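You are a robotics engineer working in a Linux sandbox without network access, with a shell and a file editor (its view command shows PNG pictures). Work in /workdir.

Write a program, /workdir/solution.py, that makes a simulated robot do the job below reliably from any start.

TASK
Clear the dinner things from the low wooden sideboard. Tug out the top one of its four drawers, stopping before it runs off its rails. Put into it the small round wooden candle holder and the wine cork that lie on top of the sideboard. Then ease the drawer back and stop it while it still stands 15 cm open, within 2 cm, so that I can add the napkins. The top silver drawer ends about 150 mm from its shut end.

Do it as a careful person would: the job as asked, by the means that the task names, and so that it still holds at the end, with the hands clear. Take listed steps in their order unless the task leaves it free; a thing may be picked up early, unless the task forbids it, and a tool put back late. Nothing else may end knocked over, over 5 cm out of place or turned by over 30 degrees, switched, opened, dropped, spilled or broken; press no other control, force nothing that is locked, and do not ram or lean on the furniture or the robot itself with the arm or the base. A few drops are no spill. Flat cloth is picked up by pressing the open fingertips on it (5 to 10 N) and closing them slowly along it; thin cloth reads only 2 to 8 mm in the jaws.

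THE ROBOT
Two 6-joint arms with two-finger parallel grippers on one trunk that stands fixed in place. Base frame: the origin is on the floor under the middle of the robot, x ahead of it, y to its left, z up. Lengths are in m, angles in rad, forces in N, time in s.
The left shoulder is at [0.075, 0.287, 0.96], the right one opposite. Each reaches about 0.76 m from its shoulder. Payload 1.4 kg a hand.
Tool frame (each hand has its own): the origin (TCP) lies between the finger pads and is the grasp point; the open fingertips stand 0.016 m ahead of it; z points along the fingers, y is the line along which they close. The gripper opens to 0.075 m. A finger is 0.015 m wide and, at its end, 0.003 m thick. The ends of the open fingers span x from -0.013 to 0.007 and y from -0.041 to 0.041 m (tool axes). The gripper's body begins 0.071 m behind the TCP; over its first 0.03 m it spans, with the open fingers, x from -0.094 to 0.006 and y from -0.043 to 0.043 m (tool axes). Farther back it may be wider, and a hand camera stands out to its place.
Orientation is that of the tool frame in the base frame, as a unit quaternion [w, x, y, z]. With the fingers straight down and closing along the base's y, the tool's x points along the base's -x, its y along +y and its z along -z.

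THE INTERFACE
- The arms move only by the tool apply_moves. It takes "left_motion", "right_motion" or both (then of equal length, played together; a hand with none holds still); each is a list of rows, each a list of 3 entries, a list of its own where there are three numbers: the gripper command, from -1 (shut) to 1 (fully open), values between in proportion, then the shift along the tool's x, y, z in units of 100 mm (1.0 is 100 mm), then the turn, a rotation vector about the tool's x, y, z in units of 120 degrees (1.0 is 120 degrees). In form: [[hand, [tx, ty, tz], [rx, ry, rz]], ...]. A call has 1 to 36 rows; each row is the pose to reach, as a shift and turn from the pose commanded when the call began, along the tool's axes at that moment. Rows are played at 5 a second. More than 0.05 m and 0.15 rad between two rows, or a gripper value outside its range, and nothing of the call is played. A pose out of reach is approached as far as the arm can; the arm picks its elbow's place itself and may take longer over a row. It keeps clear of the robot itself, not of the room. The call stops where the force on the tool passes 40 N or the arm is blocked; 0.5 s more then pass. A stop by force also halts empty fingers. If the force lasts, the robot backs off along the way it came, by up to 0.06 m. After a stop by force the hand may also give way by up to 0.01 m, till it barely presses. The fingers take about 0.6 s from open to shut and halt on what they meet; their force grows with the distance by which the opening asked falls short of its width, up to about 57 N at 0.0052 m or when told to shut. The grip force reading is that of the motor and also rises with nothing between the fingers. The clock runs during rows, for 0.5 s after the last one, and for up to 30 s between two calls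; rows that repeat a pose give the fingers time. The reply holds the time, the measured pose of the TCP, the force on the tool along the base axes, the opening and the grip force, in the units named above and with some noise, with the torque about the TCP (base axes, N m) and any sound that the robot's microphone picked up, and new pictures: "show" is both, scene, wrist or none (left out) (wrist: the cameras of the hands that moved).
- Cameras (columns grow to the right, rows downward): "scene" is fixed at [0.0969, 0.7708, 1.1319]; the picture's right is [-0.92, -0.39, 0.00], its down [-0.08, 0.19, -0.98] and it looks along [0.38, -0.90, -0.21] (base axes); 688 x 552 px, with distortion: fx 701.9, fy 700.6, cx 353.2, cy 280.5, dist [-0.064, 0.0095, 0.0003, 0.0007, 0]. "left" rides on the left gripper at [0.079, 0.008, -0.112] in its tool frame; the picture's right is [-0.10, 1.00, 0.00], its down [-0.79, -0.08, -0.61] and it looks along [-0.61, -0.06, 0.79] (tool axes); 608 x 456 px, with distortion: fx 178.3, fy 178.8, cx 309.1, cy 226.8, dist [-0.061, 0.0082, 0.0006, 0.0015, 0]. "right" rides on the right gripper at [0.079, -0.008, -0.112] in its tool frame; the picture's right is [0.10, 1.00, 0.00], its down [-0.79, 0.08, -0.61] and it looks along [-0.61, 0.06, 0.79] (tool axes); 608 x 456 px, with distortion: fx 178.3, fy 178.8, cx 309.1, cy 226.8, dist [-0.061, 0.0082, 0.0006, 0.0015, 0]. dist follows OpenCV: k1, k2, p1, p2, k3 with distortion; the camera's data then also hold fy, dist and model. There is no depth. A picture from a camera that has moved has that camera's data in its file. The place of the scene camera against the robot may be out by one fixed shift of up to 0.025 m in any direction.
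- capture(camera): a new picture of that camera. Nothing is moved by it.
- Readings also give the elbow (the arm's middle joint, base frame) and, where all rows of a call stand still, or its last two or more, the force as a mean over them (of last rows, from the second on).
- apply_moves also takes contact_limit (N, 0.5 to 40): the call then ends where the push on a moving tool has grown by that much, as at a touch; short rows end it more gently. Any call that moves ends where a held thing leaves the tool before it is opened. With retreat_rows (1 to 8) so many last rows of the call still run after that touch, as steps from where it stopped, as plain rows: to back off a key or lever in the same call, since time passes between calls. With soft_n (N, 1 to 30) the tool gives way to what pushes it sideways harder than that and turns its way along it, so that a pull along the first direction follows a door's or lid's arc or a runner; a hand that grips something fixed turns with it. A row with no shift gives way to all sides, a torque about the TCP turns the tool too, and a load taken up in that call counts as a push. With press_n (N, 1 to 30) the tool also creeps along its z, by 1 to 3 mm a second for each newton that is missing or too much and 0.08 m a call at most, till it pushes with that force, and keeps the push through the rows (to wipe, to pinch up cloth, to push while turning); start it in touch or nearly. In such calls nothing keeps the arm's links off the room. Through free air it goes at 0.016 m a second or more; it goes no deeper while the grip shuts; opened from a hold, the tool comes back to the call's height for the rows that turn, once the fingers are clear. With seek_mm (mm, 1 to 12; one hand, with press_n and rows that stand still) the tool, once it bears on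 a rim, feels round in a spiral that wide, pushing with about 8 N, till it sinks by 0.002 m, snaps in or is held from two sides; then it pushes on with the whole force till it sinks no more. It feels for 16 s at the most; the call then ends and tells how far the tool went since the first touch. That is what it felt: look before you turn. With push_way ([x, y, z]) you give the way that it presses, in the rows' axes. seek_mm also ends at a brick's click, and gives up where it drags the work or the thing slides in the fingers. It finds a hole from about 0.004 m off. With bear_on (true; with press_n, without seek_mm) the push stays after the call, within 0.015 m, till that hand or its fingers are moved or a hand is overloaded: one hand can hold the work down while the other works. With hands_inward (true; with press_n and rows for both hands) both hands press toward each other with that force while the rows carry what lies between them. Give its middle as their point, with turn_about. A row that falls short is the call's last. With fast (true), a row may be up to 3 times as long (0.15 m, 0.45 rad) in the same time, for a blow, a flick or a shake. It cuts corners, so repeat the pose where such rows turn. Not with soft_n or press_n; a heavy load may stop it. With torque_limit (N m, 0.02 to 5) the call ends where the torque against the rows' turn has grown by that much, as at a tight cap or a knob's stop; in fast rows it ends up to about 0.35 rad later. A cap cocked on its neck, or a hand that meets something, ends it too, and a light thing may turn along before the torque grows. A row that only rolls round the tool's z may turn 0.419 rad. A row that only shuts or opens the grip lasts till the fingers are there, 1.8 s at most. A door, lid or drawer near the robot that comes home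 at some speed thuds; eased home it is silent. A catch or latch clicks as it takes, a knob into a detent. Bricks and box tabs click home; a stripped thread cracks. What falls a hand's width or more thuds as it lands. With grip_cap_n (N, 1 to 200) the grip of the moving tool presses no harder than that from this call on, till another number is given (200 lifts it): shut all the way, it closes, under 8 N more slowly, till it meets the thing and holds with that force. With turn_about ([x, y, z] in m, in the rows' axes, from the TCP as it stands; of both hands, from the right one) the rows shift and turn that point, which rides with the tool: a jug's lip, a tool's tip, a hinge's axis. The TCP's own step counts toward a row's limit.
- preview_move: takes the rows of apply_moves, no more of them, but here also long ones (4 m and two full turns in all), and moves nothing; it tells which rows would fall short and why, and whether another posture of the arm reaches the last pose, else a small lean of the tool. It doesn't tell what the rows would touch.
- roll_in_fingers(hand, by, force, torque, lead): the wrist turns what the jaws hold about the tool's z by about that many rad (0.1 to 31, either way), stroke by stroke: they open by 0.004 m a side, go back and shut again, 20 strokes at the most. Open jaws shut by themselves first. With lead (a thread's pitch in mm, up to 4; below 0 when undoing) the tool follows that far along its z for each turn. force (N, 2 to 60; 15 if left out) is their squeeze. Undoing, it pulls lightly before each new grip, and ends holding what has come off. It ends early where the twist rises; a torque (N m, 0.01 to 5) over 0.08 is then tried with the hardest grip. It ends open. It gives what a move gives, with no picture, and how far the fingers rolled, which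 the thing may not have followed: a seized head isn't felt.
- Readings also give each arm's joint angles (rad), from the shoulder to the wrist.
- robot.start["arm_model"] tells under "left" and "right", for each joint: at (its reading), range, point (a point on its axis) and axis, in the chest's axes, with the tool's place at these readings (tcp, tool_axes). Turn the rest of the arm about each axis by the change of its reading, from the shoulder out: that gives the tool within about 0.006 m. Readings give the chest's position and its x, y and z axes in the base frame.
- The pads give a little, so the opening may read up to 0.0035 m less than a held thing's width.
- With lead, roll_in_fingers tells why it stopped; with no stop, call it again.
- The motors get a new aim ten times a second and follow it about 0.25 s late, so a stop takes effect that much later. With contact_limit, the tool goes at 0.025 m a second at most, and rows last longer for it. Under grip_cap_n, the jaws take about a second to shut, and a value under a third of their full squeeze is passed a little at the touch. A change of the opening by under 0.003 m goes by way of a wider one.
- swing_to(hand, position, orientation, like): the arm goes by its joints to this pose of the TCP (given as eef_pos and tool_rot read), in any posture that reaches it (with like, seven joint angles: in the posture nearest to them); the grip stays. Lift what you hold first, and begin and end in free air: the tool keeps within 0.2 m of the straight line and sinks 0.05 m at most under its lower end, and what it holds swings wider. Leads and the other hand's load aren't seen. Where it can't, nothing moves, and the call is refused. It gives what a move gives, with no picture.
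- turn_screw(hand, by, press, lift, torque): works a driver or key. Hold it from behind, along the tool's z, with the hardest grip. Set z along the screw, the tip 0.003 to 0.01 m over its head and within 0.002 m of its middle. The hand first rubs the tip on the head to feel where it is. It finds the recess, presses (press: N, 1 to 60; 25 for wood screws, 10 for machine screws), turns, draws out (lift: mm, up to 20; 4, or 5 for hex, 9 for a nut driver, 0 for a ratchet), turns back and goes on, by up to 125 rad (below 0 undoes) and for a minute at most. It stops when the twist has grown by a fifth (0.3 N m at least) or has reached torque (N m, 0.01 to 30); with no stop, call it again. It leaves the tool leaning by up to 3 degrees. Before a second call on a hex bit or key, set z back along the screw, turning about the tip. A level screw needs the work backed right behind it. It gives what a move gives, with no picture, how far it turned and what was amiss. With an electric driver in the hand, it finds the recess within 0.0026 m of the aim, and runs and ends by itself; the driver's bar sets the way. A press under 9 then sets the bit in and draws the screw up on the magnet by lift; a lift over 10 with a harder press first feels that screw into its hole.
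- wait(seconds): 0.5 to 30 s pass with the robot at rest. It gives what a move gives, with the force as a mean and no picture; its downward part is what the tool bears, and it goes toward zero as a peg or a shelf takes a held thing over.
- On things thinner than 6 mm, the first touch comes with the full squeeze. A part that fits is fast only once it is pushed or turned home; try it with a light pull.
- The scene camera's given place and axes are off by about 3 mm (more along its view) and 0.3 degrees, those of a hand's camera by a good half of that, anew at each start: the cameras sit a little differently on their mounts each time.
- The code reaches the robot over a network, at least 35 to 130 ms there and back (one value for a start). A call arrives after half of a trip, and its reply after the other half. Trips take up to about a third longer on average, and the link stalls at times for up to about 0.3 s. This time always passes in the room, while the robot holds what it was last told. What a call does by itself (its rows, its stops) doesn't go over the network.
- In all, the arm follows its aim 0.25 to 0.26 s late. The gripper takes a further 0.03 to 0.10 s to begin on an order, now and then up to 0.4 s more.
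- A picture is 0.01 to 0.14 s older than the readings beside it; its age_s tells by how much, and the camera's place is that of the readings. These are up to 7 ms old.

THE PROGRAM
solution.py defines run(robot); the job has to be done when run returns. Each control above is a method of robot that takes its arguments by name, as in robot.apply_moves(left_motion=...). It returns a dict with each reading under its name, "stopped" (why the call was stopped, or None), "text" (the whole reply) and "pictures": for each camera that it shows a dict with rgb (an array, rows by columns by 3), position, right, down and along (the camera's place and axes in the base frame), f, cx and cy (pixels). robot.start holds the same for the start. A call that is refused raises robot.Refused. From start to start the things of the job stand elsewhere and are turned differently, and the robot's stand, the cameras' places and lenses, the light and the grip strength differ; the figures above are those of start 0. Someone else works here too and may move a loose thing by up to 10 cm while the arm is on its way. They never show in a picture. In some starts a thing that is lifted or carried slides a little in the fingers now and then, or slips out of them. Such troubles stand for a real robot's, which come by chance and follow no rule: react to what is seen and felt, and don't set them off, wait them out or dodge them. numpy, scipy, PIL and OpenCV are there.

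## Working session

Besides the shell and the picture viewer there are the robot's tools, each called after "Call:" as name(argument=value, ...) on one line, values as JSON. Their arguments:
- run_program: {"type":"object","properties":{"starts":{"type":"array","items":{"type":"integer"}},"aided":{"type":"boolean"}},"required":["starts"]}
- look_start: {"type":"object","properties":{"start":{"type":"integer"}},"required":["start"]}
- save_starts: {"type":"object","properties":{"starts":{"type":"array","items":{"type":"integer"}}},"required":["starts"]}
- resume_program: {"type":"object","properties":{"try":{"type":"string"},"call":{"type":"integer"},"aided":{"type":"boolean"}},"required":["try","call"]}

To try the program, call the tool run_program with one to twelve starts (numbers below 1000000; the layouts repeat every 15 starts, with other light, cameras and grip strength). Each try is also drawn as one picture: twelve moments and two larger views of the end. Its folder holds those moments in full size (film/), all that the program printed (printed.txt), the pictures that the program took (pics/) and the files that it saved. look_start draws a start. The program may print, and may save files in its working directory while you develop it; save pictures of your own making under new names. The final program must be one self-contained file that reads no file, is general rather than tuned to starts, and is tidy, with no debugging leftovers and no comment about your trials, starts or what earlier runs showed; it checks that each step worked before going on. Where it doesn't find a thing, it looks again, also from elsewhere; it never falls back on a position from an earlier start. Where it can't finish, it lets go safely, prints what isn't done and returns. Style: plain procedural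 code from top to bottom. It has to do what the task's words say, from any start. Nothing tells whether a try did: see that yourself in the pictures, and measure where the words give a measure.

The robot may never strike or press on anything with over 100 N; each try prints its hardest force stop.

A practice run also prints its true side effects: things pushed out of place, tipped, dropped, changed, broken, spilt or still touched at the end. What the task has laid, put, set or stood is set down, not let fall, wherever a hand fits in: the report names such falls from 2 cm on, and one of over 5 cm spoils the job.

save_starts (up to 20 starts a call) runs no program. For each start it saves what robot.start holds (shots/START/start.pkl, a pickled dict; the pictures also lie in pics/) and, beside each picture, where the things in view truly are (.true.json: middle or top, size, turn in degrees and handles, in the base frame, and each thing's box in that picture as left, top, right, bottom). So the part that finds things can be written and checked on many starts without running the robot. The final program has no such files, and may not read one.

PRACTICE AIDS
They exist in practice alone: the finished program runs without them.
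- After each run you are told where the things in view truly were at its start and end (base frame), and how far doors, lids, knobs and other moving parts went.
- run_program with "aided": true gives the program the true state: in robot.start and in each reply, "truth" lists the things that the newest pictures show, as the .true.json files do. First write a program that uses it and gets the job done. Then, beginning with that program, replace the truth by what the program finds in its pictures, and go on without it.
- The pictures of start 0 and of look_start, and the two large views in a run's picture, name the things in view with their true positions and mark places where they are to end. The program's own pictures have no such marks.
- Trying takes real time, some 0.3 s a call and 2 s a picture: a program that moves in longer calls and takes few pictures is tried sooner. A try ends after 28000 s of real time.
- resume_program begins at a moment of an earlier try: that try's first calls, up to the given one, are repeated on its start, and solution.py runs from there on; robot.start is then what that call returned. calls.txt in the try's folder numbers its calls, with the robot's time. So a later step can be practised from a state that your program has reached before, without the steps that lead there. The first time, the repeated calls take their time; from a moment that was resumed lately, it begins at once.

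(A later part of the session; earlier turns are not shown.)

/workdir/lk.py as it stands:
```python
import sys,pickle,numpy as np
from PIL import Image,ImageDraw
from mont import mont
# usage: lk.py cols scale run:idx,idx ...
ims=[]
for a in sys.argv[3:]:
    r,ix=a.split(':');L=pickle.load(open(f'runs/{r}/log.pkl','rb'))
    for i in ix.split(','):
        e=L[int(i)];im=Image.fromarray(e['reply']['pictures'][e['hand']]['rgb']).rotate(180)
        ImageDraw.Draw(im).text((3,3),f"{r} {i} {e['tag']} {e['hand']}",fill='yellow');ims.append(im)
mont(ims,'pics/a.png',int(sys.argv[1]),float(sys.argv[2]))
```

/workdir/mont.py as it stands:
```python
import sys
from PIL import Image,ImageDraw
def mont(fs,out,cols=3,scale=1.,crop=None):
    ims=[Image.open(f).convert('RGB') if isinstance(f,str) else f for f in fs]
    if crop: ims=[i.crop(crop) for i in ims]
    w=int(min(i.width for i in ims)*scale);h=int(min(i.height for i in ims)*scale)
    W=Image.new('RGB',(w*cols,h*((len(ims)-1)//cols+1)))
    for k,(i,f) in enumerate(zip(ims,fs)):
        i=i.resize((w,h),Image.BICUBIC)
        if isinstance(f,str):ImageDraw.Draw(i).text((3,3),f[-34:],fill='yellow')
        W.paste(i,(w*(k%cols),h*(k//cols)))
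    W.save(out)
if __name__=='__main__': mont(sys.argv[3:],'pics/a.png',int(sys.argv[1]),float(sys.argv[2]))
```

Call:
run_program(starts=[151,161,162,163,164,166,176,177,152,157,153,160])

```text
start 151: the program ran to its end; ended at 158 s after 102 calls; force stops 0; side effects: none; picture: runs/022_start151/film.png
truly, at the start (base frame, m): top silver drawer middle [0.636, 0.05, 0.707], slid to 0.0 (shut 0.0, open 0.31); candle holder middle [0.688, -0.157, 0.838], turned -118.0 degrees; wine cork middle [0.631, 0.059, 0.845], turned 28.0 degrees
truly, at the end (base frame, m): top silver drawer middle [0.487, 0.05, 0.707], slid to 0.149 (shut 0.0, open 0.31); candle holder middle [0.459, 0.042, 0.705], turned -62.0 degrees; top silver drawer compartment top [0.544, 0.05, 0.692], turned 0.0 degrees; wine cork middle [0.465, 0.098, 0.712], turned -18.0 degrees; fork middle [0.484, 0.244, 0.693], turned 0.0 degrees; fork middle [0.484, 0.287, 0.693], turned -2.0 degrees; fork middle [0.484, 0.204, 0.693], turned -1.0 degrees; fork middle [0.484, 0.161, 0.693], turned -1.0 degrees; spoon middle [0.484, -0.157, 0.695], turned -1.0 degrees; fork middle [0.484, 0.119, 0.693], turned 0.0 degrees; spoon middle [0.484, -0.103, 0.695], turned -2.0 degrees; spoon middle [0.484, 0.068, 0.695], turned -1.0 degrees
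truly, parts that move: top silver drawer slides from 0 (shut) to 310 (open) mm: 0 at the start, 0 to 219.1 on the way, 149 at the end; third silver drawer slides from 0 (shut) to 310 (open) mm: 0 at the start, 0 to 0 on the way, 0 at the end; second silver drawer slides from 0 (shut) to 310 (open) mm: 0 at the start, 0 to 0 on the way, 0 at the end
The top drawer stands 146 mm open.
The candle holder is in the drawer.
The wine cork is in the drawer.

start 161: the program ran to its end; ended at 157 s after 100 calls; force stops 0; side effects: none; picture: runs/022_start161/film.png
truly, at the start (base frame, m): top silver drawer middle [0.636, 0.05, 0.707], slid to 0.0 (shut 0.0, open 0.31); candle holder middle [0.603, -0.18, 0.838], turned -21.0 degrees; wine cork middle [0.67, 0.067, 0.845], turned 172.0 degrees
truly, at the end (base frame, m): top silver drawer middle [0.49, 0.05, 0.707], slid to 0.1461 (shut 0.0, open 0.31); candle holder middle [0.461, 0.049, 0.705], turned 35.0 degrees; top silver drawer compartment top [0.547, 0.05, 0.692], turned 0.0 degrees; wine cork middle [0.456, 0.141, 0.712], turned 124.0 degrees; fork middle [0.487, 0.244, 0.693], turned 0.0 degrees; fork middle [0.487, 0.287, 0.693], turned -2.0 degrees; fork middle [0.487, 0.204, 0.693], turned -1.0 degrees; spoon middle [0.487, -0.157, 0.695], turned -1.0 degrees; fork middle [0.487, 0.161, 0.693], turned -1.0 degrees; fork middle [0.487, 0.118, 0.693], turned 0.0 degrees; spoon middle [0.487, -0.103, 0.695], turned -2.0 degrees; spoon middle [0.488, 0.073, 0.695], turned -5.0 degrees
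truly, parts that move: top silver drawer slides from 0 (shut) to 310 (open) mm: 0 at the start, 0 to 210.1 on the way, 146.1 at the end; third silver drawer slides from 0 (shut) to 310 (open) mm: 0 at the start, 0 to 0 on the way, 0 at the end; second silver drawer slides from 0 (shut) to 310 (open) mm: 0 at the start, 0 to 0 on the way, 0 at the end
The top drawer stands 145 mm open.
The candle holder is in the drawer.
The wine cork is in the drawer.

start 162: the program ran to its end; ended at 191 s after 114 calls; force stops 0; side effects: none; picture: runs/022_start162/film.png
truly, at the start (base frame, m): top silver drawer middle [0.786, -0.05, 0.707], slid to 0.0 (shut 0.0, open 0.31); candle holder middle [0.718, -0.074, 0.838], turned 107.0 degrees; wine cork middle [0.754, 0.013, 0.845], turned 108.0 degrees
truly, at the end (base frame, m): top silver drawer middle [0.64, -0.05, 0.707], slid to 0.146 (shut 0.0, open 0.31); candle holder middle [0.629, -0.056, 0.705], turned 158.0 degrees; top silver drawer compartment top [0.697, -0.05, 0.692], turned 0.0 degrees
truly, parts that move: top silver drawer slides from 0 (shut) to 310 (open) mm: 0 at the start, 0 to 256.2 on the way, 146 at the end; monday lid turns from 0 (shut) to 120 (open) degrees: -0 at the start, -0 to -0 on the way, -0 at the end; third silver drawer slides from 0 (shut) to 310 (open) mm: 0 at the start, 0 to 0 on the way, 0 at the end; second silver drawer slides from 0 (shut) to 310 (open) mm: 0 at the start, 0 to 0 on the way, 0 at the end
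The top drawer stands 144 mm open.
The candle holder is in the drawer.
Not done: the wine cork was not seen in the drawer.

start 163: the program ran to its end; ended at 156 s after 98 calls; force stops 0; side effects: none; picture: runs/022_start163/film.png
truly, at the start (base frame, m): top silver drawer middle [0.786, 0.0, 0.707], slid to 0.0 (shut 0.0, open 0.31); candle holder middle [0.673, -0.191, 0.838], turned -87.0 degrees; wine cork middle [0.689, 0.089, 0.845], turned -158.0 degrees
truly, at the end (base frame, m): top silver drawer middle [0.638, 0.0, 0.707], slid to 0.1473 (shut 0.0, open 0.31); candle holder middle [0.62, -0.026, 0.707], turned -28.0 degrees; top silver drawer compartment top [0.696, 0.0, 0.692], turned 0.0 degrees; wine cork middle [0.637, 0.045, 0.712], turned 152.0 degrees
truly, parts that move: top silver drawer slides from 0 (shut) to 310 (open) mm: 0 at the start, 0 to 256.7 on the way, 147.3 at the end; third silver drawer slides from 0 (shut) to 310 (open) mm: 0 at the start, 0 to 0 on the way, 0 at the end; second silver drawer slides from 0 (shut) to 310 (open) mm: 0 at the start, 0 to 0 on the way, 0 at the end
The top drawer stands 146 mm open.
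The candle holder is in the drawer.
The wine cork is in the drawer.

start 164: the program ran to its end; ended at 162 s after 105 calls; force stops 0; side effects: none; picture: runs/022_start164/film.png
truly, at the start (base frame, m): top silver drawer middle [0.786, 0.0, 0.707], slid to 0.0 (shut 0.0, open 0.31); candle holder middle [0.696, -0.204, 0.838], turned 61.0 degrees; wine cork middle [0.715, 0.131, 0.845], turned 75.0 degrees
truly, at the end (base frame, m): top silver drawer middle [0.638, 0.0, 0.707], slid to 0.1481 (shut 0.0, open 0.31); candle holder middle [0.633, -0.008, 0.705], turned 121.0 degrees; top silver drawer compartment top [0.695, 0.0, 0.692], turned 0.0 degrees; wine cork middle [0.635, 0.091, 0.712], turned 19.0 degrees
truly, parts that move: top silver drawer slides from 0 (shut) to 310 (open) mm: 0 at the start, 0 to 258 on the way, 148.1 at the end; third silver drawer slides from 0 (shut) to 310 (open) mm: 0 at the start, 0 to 0 on the way, 0 at the end; second silver drawer slides from 0 (shut) to 310 (open) mm: 0 at the start, 0 to 0 on the way, 0 at the end; monday lid turns from 0 (shut) to 120 (open) degrees: -0 at the start, -0 to -0 on the way, -0 at the end
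The top drawer stands 147 mm open.
The candle holder is in the drawer.
The wine cork is in the drawer.

start 166: the program ran to its end; ended at 157 s after 103 calls; force stops 0; side effects: none; picture: runs/022_start166/film.png
truly, at the start (base frame, m): top silver drawer middle [0.636, 0.05, 0.707], slid to 0.0 (shut 0.0, open 0.31); candle holder middle [0.688, -0.157, 0.838], turned -118.0 degrees; wine cork middle [0.631, 0.059, 0.845], turned 28.0 degrees
truly, at the end (base frame, m): top silver drawer middle [0.486, 0.05, 0.707], slid to 0.1492 (shut 0.0, open 0.31); candle holder middle [0.458, 0.044, 0.705], turned -63.0 degrees; top silver drawer compartment top [0.544, 0.05, 0.692], turned 0.0 degrees; wine cork middle [0.476, 0.095, 0.712], turned -17.0 degrees; fork middle [0.484, 0.244, 0.693], turned 0.0 degrees; fork middle [0.484, 0.287, 0.693], turned -2.0 degrees; fork middle [0.484, 0.204, 0.693], turned -1.0 degrees; fork middle [0.484, 0.161, 0.693], turned -1.0 degrees; spoon middle [0.484, -0.157, 0.695], turned -1.0 degrees; fork middle [0.484, 0.118, 0.693], turned 0.0 degrees; spoon middle [0.484, -0.103, 0.695], turned -2.0 degrees; spoon middle [0.484, 0.069, 0.695], turned -2.0 degrees
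truly, parts that move: top silver drawer slides from 0 (shut) to 310 (open) mm: 0 at the start, 0 to 216.2 on the way, 149.2 at the end; third silver drawer slides from 0 (shut) to 310 (open) mm: 0 at the start, 0 to 0 on the way, 0 at the end; second silver drawer slides from 0 (shut) to 310 (open) mm: 0 at the start, 0 to 0 on the way, 0 at the end
The top drawer stands 147 mm open.
The candle holder is in the drawer.
The wine cork is in the drawer.

start 176: the program ran to its end; ended at 163 s after 101 calls; force stops 0; side effects: none; picture: runs/022_start176/film.png
truly, at the start (base frame, m): top silver drawer middle [0.636, 0.05, 0.707], slid to 0.0 (shut 0.0, open 0.31); candle holder middle [0.603, -0.18, 0.838], turned -21.0 degrees; wine cork middle [0.67, 0.067, 0.845], turned 172.0 degrees
truly, at the end (base frame, m): top silver drawer middle [0.49, 0.05, 0.707], slid to 0.1461 (shut 0.0, open 0.31); candle holder middle [0.461, 0.048, 0.705], turned 34.0 degrees; top silver drawer compartment top [0.547, 0.05, 0.692], turned 0.0 degrees; wine cork middle [0.501, 0.092, 0.705], turned 44.0 degrees; fork middle [0.487, 0.244, 0.693], turned 0.0 degrees; fork middle [0.487, 0.287, 0.693], turned -2.0 degrees; fork middle [0.487, 0.204, 0.693], turned -1.0 degrees; spoon middle [0.487, -0.157, 0.695], turned -1.0 degrees; fork middle [0.487, 0.161, 0.693], turned -1.0 degrees; spoon middle [0.487, -0.103, 0.695], turned -2.0 degrees; fork middle [0.495, 0.113, 0.693], turned 0.0 degrees; spoon middle [0.488, 0.073, 0.695], turned -5.0 degrees
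truly, parts that move: top silver drawer slides from 0 (shut) to 310 (open) mm: 0 at the start, 0 to 209.4 on the way, 146.1 at the end; third silver drawer slides from 0 (shut) to 310 (open) mm: 0 at the start, 0 to 0 on the way, 0 at the end; second silver drawer slides from 0 (shut) to 310 (open) mm: 0 at the start, 0 to 0 on the way, 0 at the end
The top drawer stands 146 mm open.
The candle holder is in the drawer.
The wine cork is in the drawer.

start 177: the program ran to its end; ended at 165 s after 99 calls; force stops 0; side effects: none; picture: runs/022_start177/film.png
truly, at the start (base frame, m): top silver drawer middle [0.786, -0.05, 0.707], slid to 0.0 (shut 0.0, open 0.31); candle holder middle [0.718, -0.074, 0.838], turned 107.0 degrees; wine cork middle [0.754, 0.013, 0.845], turned 108.0 degrees
truly, at the end (base frame, m): top silver drawer middle [0.639, -0.05, 0.707], slid to 0.1469 (shut 0.0, open 0.31); candle holder middle [0.645, -0.004, 0.705], turned 157.0 degrees; top silver drawer compartment top [0.696, -0.05, 0.692], turned 0.0 degrees; wine cork middle [0.638, -0.182, 0.712], turned 47.0 degrees
truly, parts that move: top silver drawer slides from 0 (shut) to 310 (open) mm: 0 at the start, 0 to 255.1 on the way, 146.9 at the end; third silver drawer slides from 0 (shut) to 310 (open) mm: 0 at the start, 0 to 0 on the way, 0 at the end; monday lid turns from 0 (shut) to 120 (open) degrees: -0 at the start, -0 to -0 on the way, -0 at the end; second silver drawer slides from 0 (shut) to 310 (open) mm: 0 at the start, 0 to 0 on the way, 0 at the end
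The top drawer stands 145 mm open.
The candle holder is in the drawer.
The wine cork is in the drawer.

start 152: the program ran to its end; ended at 159 s after 101 calls; force stops 0; side effects: none; picture: runs/022_start152/film.png
truly, at the start (base frame, m): top silver drawer middle [0.786, 0.0, 0.707], slid to 0.0 (shut 0.0, open 0.31); candle holder middle [0.668, -0.071, 0.838], turned 23.0 degrees; wine cork middle [0.753, 0.069, 0.845], turned 88.0 degrees
truly, at the end (base frame, m): top silver drawer middle [0.64, 0.0, 0.707], slid to 0.1455 (shut 0.0, open 0.31); candle holder middle [0.644, 0.037, 0.706], turned 72.0 degrees; top silver drawer compartment top [0.697, 0.0, 0.692], turned 0.0 degrees; wine cork middle [0.639, -0.119, 0.712], turned 24.0 degrees
truly, parts that move: top silver drawer slides from 0 (shut) to 310 (open) mm: 0 at the start, 0 to 256.1 on the way, 145.5 at the end; third silver drawer slides from 0 (shut) to 310 (open) mm: 0 at the start, 0 to 0 on the way, 0 at the end; second silver drawer slides from 0 (shut) to 310 (open) mm: 0 at the start, 0 to 0 on the way, 0 at the end
The top drawer stands 142 mm open.
The candle holder is in the drawer.
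The wine cork is in the drawer.

start 157: the program ran to its end; ended at 157 s after 99 calls; force stops 0; side effects: none; picture: runs/022_start157/film.png
truly, at the start (base frame, m): top silver drawer middle [0.786, 0.0, 0.707], slid to 0.0 (shut 0.0, open 0.31); candle holder middle [0.673, 0.019, 0.838], turned 73.0 degrees; wine cork middle [0.748, -0.041, 0.845], turned -26.0 degrees
truly, at the end (base frame, m): top silver drawer middle [0.637, 0.0, 0.707], slid to 0.1482 (shut 0.0, open 0.31); candle holder middle [0.634, -0.021, 0.706], turned 31.0 degrees; top silver drawer compartment top [0.695, 0.0, 0.692], turned 0.0 degrees; wine cork middle [0.642, 0.132, 0.712], turned 35.0 degrees
truly, parts that move: top silver drawer slides from 0 (shut) to 310 (open) mm: 0 at the start, 0 to 258.1 on the way, 148.2 at the end; third silver drawer slides from 0 (shut) to 310 (open) mm: 0 at the start, 0 to 0 on the way, 0 at the end; second silver drawer slides from 0 (shut) to 310 (open) mm: 0 at the start, 0 to 0 on the way, 0 at the end; right tableware cupboard door turns from 0 (shut) to 100 (open) degrees: 0 at the start, 0 to 0 on the way, 0 at the end
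The top drawer stands 146 mm open.
The candle holder is in the drawer.
The wine cork is in the drawer.

start 153: the program ran to its end; ended at 163 s after 101 calls; force stops 0; side effects: none; picture: runs/022_start153/film.png
truly, at the start (base frame, m): top silver drawer middle [0.736, -0.05, 0.707], slid to 0.0 (shut 0.0, open 0.31); candle holder middle [0.723, -0.162, 0.838], turned 93.0 degrees; wine cork middle [0.72, -0.047, 0.845], turned -117.0 degrees
truly, at the end (base frame, m): top silver drawer middle [0.589, -0.05, 0.707], slid to 0.1465 (shut 0.0, open 0.31); candle holder middle [0.579, -0.051, 0.705], turned 149.0 degrees; top silver drawer compartment top [0.646, -0.05, 0.692], turned 0.0 degrees; wine cork middle [0.577, -0.122, 0.712], turned -70.0 degrees
truly, parts that move: top silver drawer slides from 0 (shut) to 310 (open) mm: 0 at the start, 0 to 253.3 on the way, 146.5 at the end; third silver drawer slides from 0 (shut) to 310 (open) mm: 0 at the start, 0 to 0 on the way, 0 at the end; second silver drawer slides from 0 (shut) to 310 (open) mm: 0 at the start, 0 to 0 on the way, 0 at the end
The top drawer stands 146 mm open.
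The candle holder is in the drawer.
The wine cork is in the drawer.

start 160: the program ran to its end; ended at 178 s after 107 calls; force stops 0; side effects: none; picture: runs/022_start160/film.png
truly, at the start (base frame, m): top silver drawer middle [0.736, 0.05, 0.707], slid to 0.0 (shut 0.0, open 0.31); candle holder middle [0.688, -0.07, 0.838], turned -77.0 degrees; wine cork middle [0.652, 0.031, 0.845], turned 84.0 degrees
truly, at the end (base frame, m): top silver drawer middle [0.589, 0.05, 0.707], slid to 0.1463 (shut 0.0, open 0.31); candle holder middle [0.59, -0.02, 0.705], turned -21.0 degrees; top silver drawer compartment top [0.647, 0.05, 0.692], turned 0.0 degrees; wine cork middle [0.576, 0.039, 0.712], turned 41.0 degrees
truly, parts that move: top silver drawer slides from 0 (shut) to 310 (open) mm: 0 at the start, 0 to 257.1 on the way, 146.3 at the end; third silver drawer slides from 0 (shut) to 310 (open) mm: 0 at the start, 0 to 0 on the way, 0 at the end; second silver drawer slides from 0 (shut) to 310 (open) mm: 0 at the start, 0 to 0 on the way, 0 at the end
The top drawer stands 145 mm open.
The candle holder is in the drawer.
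The wine cork is in the drawer.
```

```bash
cd /workdir && awk '/seen drawer/{n++} n>=1' runs/022_start162/log.txt | awk '!/^(plan|touch)/ || $6<100' | uniq | cut -c1-200 | head -90
```

```text
seen drawer right candle holder 1.024 [ 0.518 -0.065  0.698] 
   84.7 r [ 0.509 -0.065  0.92 ] lag [-2  1 -8] F [ 0.7 -0.4 -1.4] w 0.058  
   87.5 l [0.594 0.125 0.965] lag [-2  2  0] F [-4.7  2.3 -0.9] w 0.004  
   87.5 r [ 0.593 -0.174  0.969] lag [-2  3  4] F [-5.2  0.5 -1.6] w 0.003  
look 11 survey left [1.5 0.5 1.3]
look 12 survey right [-3.1 -1.6  1.3]
seen survey top wine cork 2.277 [0.756 0.004 0.83 ] 
plan left wine cork cost 16.1 swing 15 tilt 74 roll -15 tip 0.021 past 0.010 cam 0.006 spare 0.005
plan right wine cork cost 21.8 swing -10 tilt 76 roll 20 tip 0.025 past 0.010 cam 0.004 spare 0.004
   96.0 r [ 0.303 -0.261  1.04 ] lag [4 0 0] F [2.2 1.7 2.2] w 0.003  
   98.2 l [0.706 0.008 0.907] lag [ 0 -4  6] F [-5.9  2.6  2.8] w 0.075  
look 13 still_there left [1.3 0.4 1. ]
seen close left wine cork 2.95 [0.753 0.011 0.831] 
plan left wine cork cost 11.3 swing 15 tilt 72 roll -15 tip 0.021 past 0.010 cam 0.012 spare 0.006
   101.9 l [0.735 0.013 0.89 ] lag [ 0 -3  9] F [-8.7  4.3  0.2] w 0.075  
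look 14 still_there left [1.3 0.5 1.2]
seen close left wine cork 3.263 [0.753 0.011 0.831] 
plan left wine cork cost 11.0 swing 15 tilt 72 roll -15 tip 0.021 past 0.010 cam 0.012 spare 0.006
   106.1 l [0.747 0.01  0.857] lag [ 0 -5  7] F [ 1.7 -0.8 -0.4] w 0.075  
   108.1 l [0.747 0.011 0.852] lag [-1 -4  2] F [ 1.2 -1.1  0. ] w 0.023  
   112.5 l [ 0.521 -0.009  0.761] lag [ 4 -1  4] F [-1.6  1.5  2.6] w 0.023  
look 15 put_in left [1.8 0.4 1.9]
spot [0.523 0.031 0.696] clutter 0.397 0.998
   116.0 l [0.517 0.026 0.741] lag [ 3 -2  4] F [ 0.2 -1.3  1.7] w 0.023  
   117.4 l [0.515 0.028 0.728] lag [ 0 -2  3] F [-0.9 -0.8  2. ] w 0.023  
   118.6 l [0.515 0.029 0.723] lag [ 0 -2  4] F [-3.2  0.9  3.1] w 0.023  
   119.8 l [0.516 0.028 0.723] lag [ 2 -3  8] F [-3.4  2.   3.2] w 0.023  
   121.0 l [0.52  0.025 0.723] lag [ 5 -5 13] F [-4.9  1.1  4.9] w 0.023  
   122.0 l [0.52  0.025 0.723] lag [ 5 -5  6] F [-0.3 -0.4  0.4] w 0.023  
   123.8 l [0.519 0.026 0.722] lag [ 4 -4  4] F [ 0.9 -0.9  0.3] w 0.041  
release [0.524 0.03  0.701] floor 0.696
   125.4 l [0.514 0.029 0.759] lag [ 0 -1 -8] F [ 2.7 -1.9 -2.5] w 0.041  
look 16 check_in_drawer left [1.9 0.4 1.5]
seen drawer left wine cork 0.143 [0.539 0.058 0.693] lying [1. 0. 0.]
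   129.5 l [0.514 0.03  0.923] lag [-1  0 -9] F [ 0.3  0.3 -2.8] w 0.041  
   132.3 l [0.594 0.119 0.968] lag [-2 -4  3] F [-8.   2.2 -1.8] w 0.003  
   132.3 r [ 0.593 -0.178  0.965] lag [-2 -1  0] F [-4.3 -1.6  0.2] w 0.003  
look 17 survey left [1.6 0.5 0.9]
look 18 survey right [-3.1 -1.5  1.2]
seen survey top wine cork 0.556 [ 0.696 -0.09   0.822] 
seen survey drawer wine cork 0.146 [ 0.597 -0.031  0.711] lying [0.271 0.963 0.   ]
   141.0 l [0.489 0.122 0.952] lag [ 3  0 -3] F [ 4.2 -1.8  1.4] w 0.003  
   141.0 r [ 0.488 -0.18   0.953] lag [ 3 -2 -2] F [4.  2.  1.8] w 0.003  
look 19 survey left [1.9 0.3 1.5]
look 20 survey right [-3.3 -2.   1.1]
seen survey top wine cork 0.584 [ 0.664 -0.072  0.822] lying [0.999 0.05  0.   ]
seen survey drawer wine cork 1.069 [0.46  0.03  0.704] 
   149.6 l [0.655 0.119 0.975] lag [ 0 -3  6] F [-8.2  3.  -2. ] w 0.003  
   149.6 r [ 0.655 -0.179  0.973] lag [ 0 -1  4] F [-8.4 -3.2 -2.8] w 0.003  
look 21 survey left [1.6 0.4 0.7]
look 22 survey right [-3.3 -0.8  1. ]
seen survey top wine cork 0.723 [0.814 0.077 0.817] lying [ 0.999 -0.05   0.   ]
seen survey drawer wine cork 0.0 [0.651 0.046 0.707] 
   159.8 l [0.304 0.259 1.041] lag [3 0 1] F [ 2.  -1.   2.1] w 0.003  
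   164.0 r [ 0.324 -0.051  0.817] lag [2 3 6] F [-1.3  0.   1.8] w 0.039  
look 23 grip_bar right [-2.1 -2.4  3.1]
bar [ 0.353 -0.055  0.756] guess [ 0.347 -0.054  0.756] 0.74
   167.5 r [ 0.338 -0.06   0.775] lag [-2 -2  3] F [-2.6 -2.3  1.9] w 0.039  
   169.2 r [ 0.352 -0.056  0.756] lag [-3 -2  2] F [-3.2 -2.5  2.8] w 0.039  
   171.1 r [ 0.352 -0.053  0.754] lag [-4  0  0] F [-1.5 -0.8  1.5] w 0.012  
   174.4 r [ 0.45  -0.054  0.75 ] lag [-13  -1  -4] F [-5.  -1.6  3.3] w 0.012  
   176.2 r [ 0.463 -0.054  0.75 ] lag [-12  -1  -4] F [-4.3 -2.1  3.2] w 0.012  
   177.7 r [ 0.463 -0.054  0.75 ] lag [0 0 0] F [-0.7  0.2  0.9] w 0.012  
   179.4 r [ 0.463 -0.054  0.75 ] lag [0 0 0] F [ 0.6  1.1 -0.2] w 0.04  
   180.7 r [ 0.445 -0.053  0.768] lag [ 2  1 -4] F [ 2.9  2.8 -3.2] w 0.04  
   182.1 r [ 0.384 -0.051  0.836] lag [ 2  2 -2] F [ 1.7  2.3 -1.1] w 0.04  
open by reading 0.149
   185.7 r [ 0.299 -0.26   1.036] lag [ 0  1 -4] F [-3.1  0.8 -4.1] w 0.04  
   187.3 l [0.304 0.26  1.041] lag [3 1 1] F [ 1.8 -0.7  0.8] w 0.003  
   187.3 r [ 0.299 -0.259  1.037] lag [ 0  2 -3] F [-1.3  1.2 -2.5] w 0.004  
look 24 measure_drawer left [1.9 0.2 0.4]
bar [ 0.464 -0.058  0.75 ] guess [ 0.46  -0.059  0.75 ] 0.71
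look 25 measure_drawer right [-3.  -1.7  2.8]
bar [ 0.462 -0.052  0.75 ] guess [ 0.456 -0.054  0.75 ] 0.85
open by sight [0.146 0.143]
```

View /workdir/runs/022_start162/film.png

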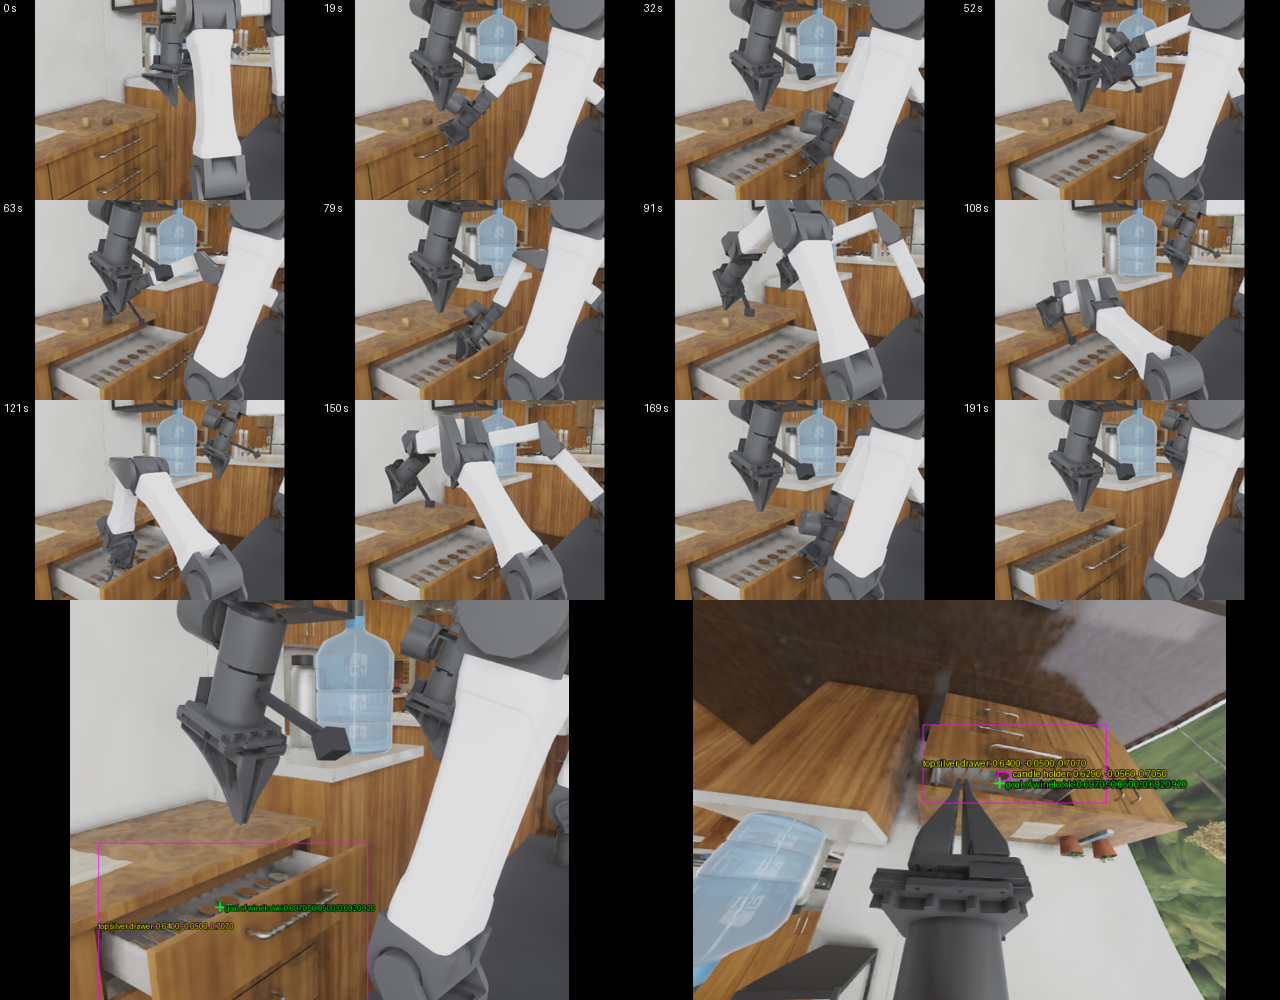

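```bash
cd /workdir && python lk.py 2 1.2 022_start162:15,16,19,20
```

```text
(no output)
```

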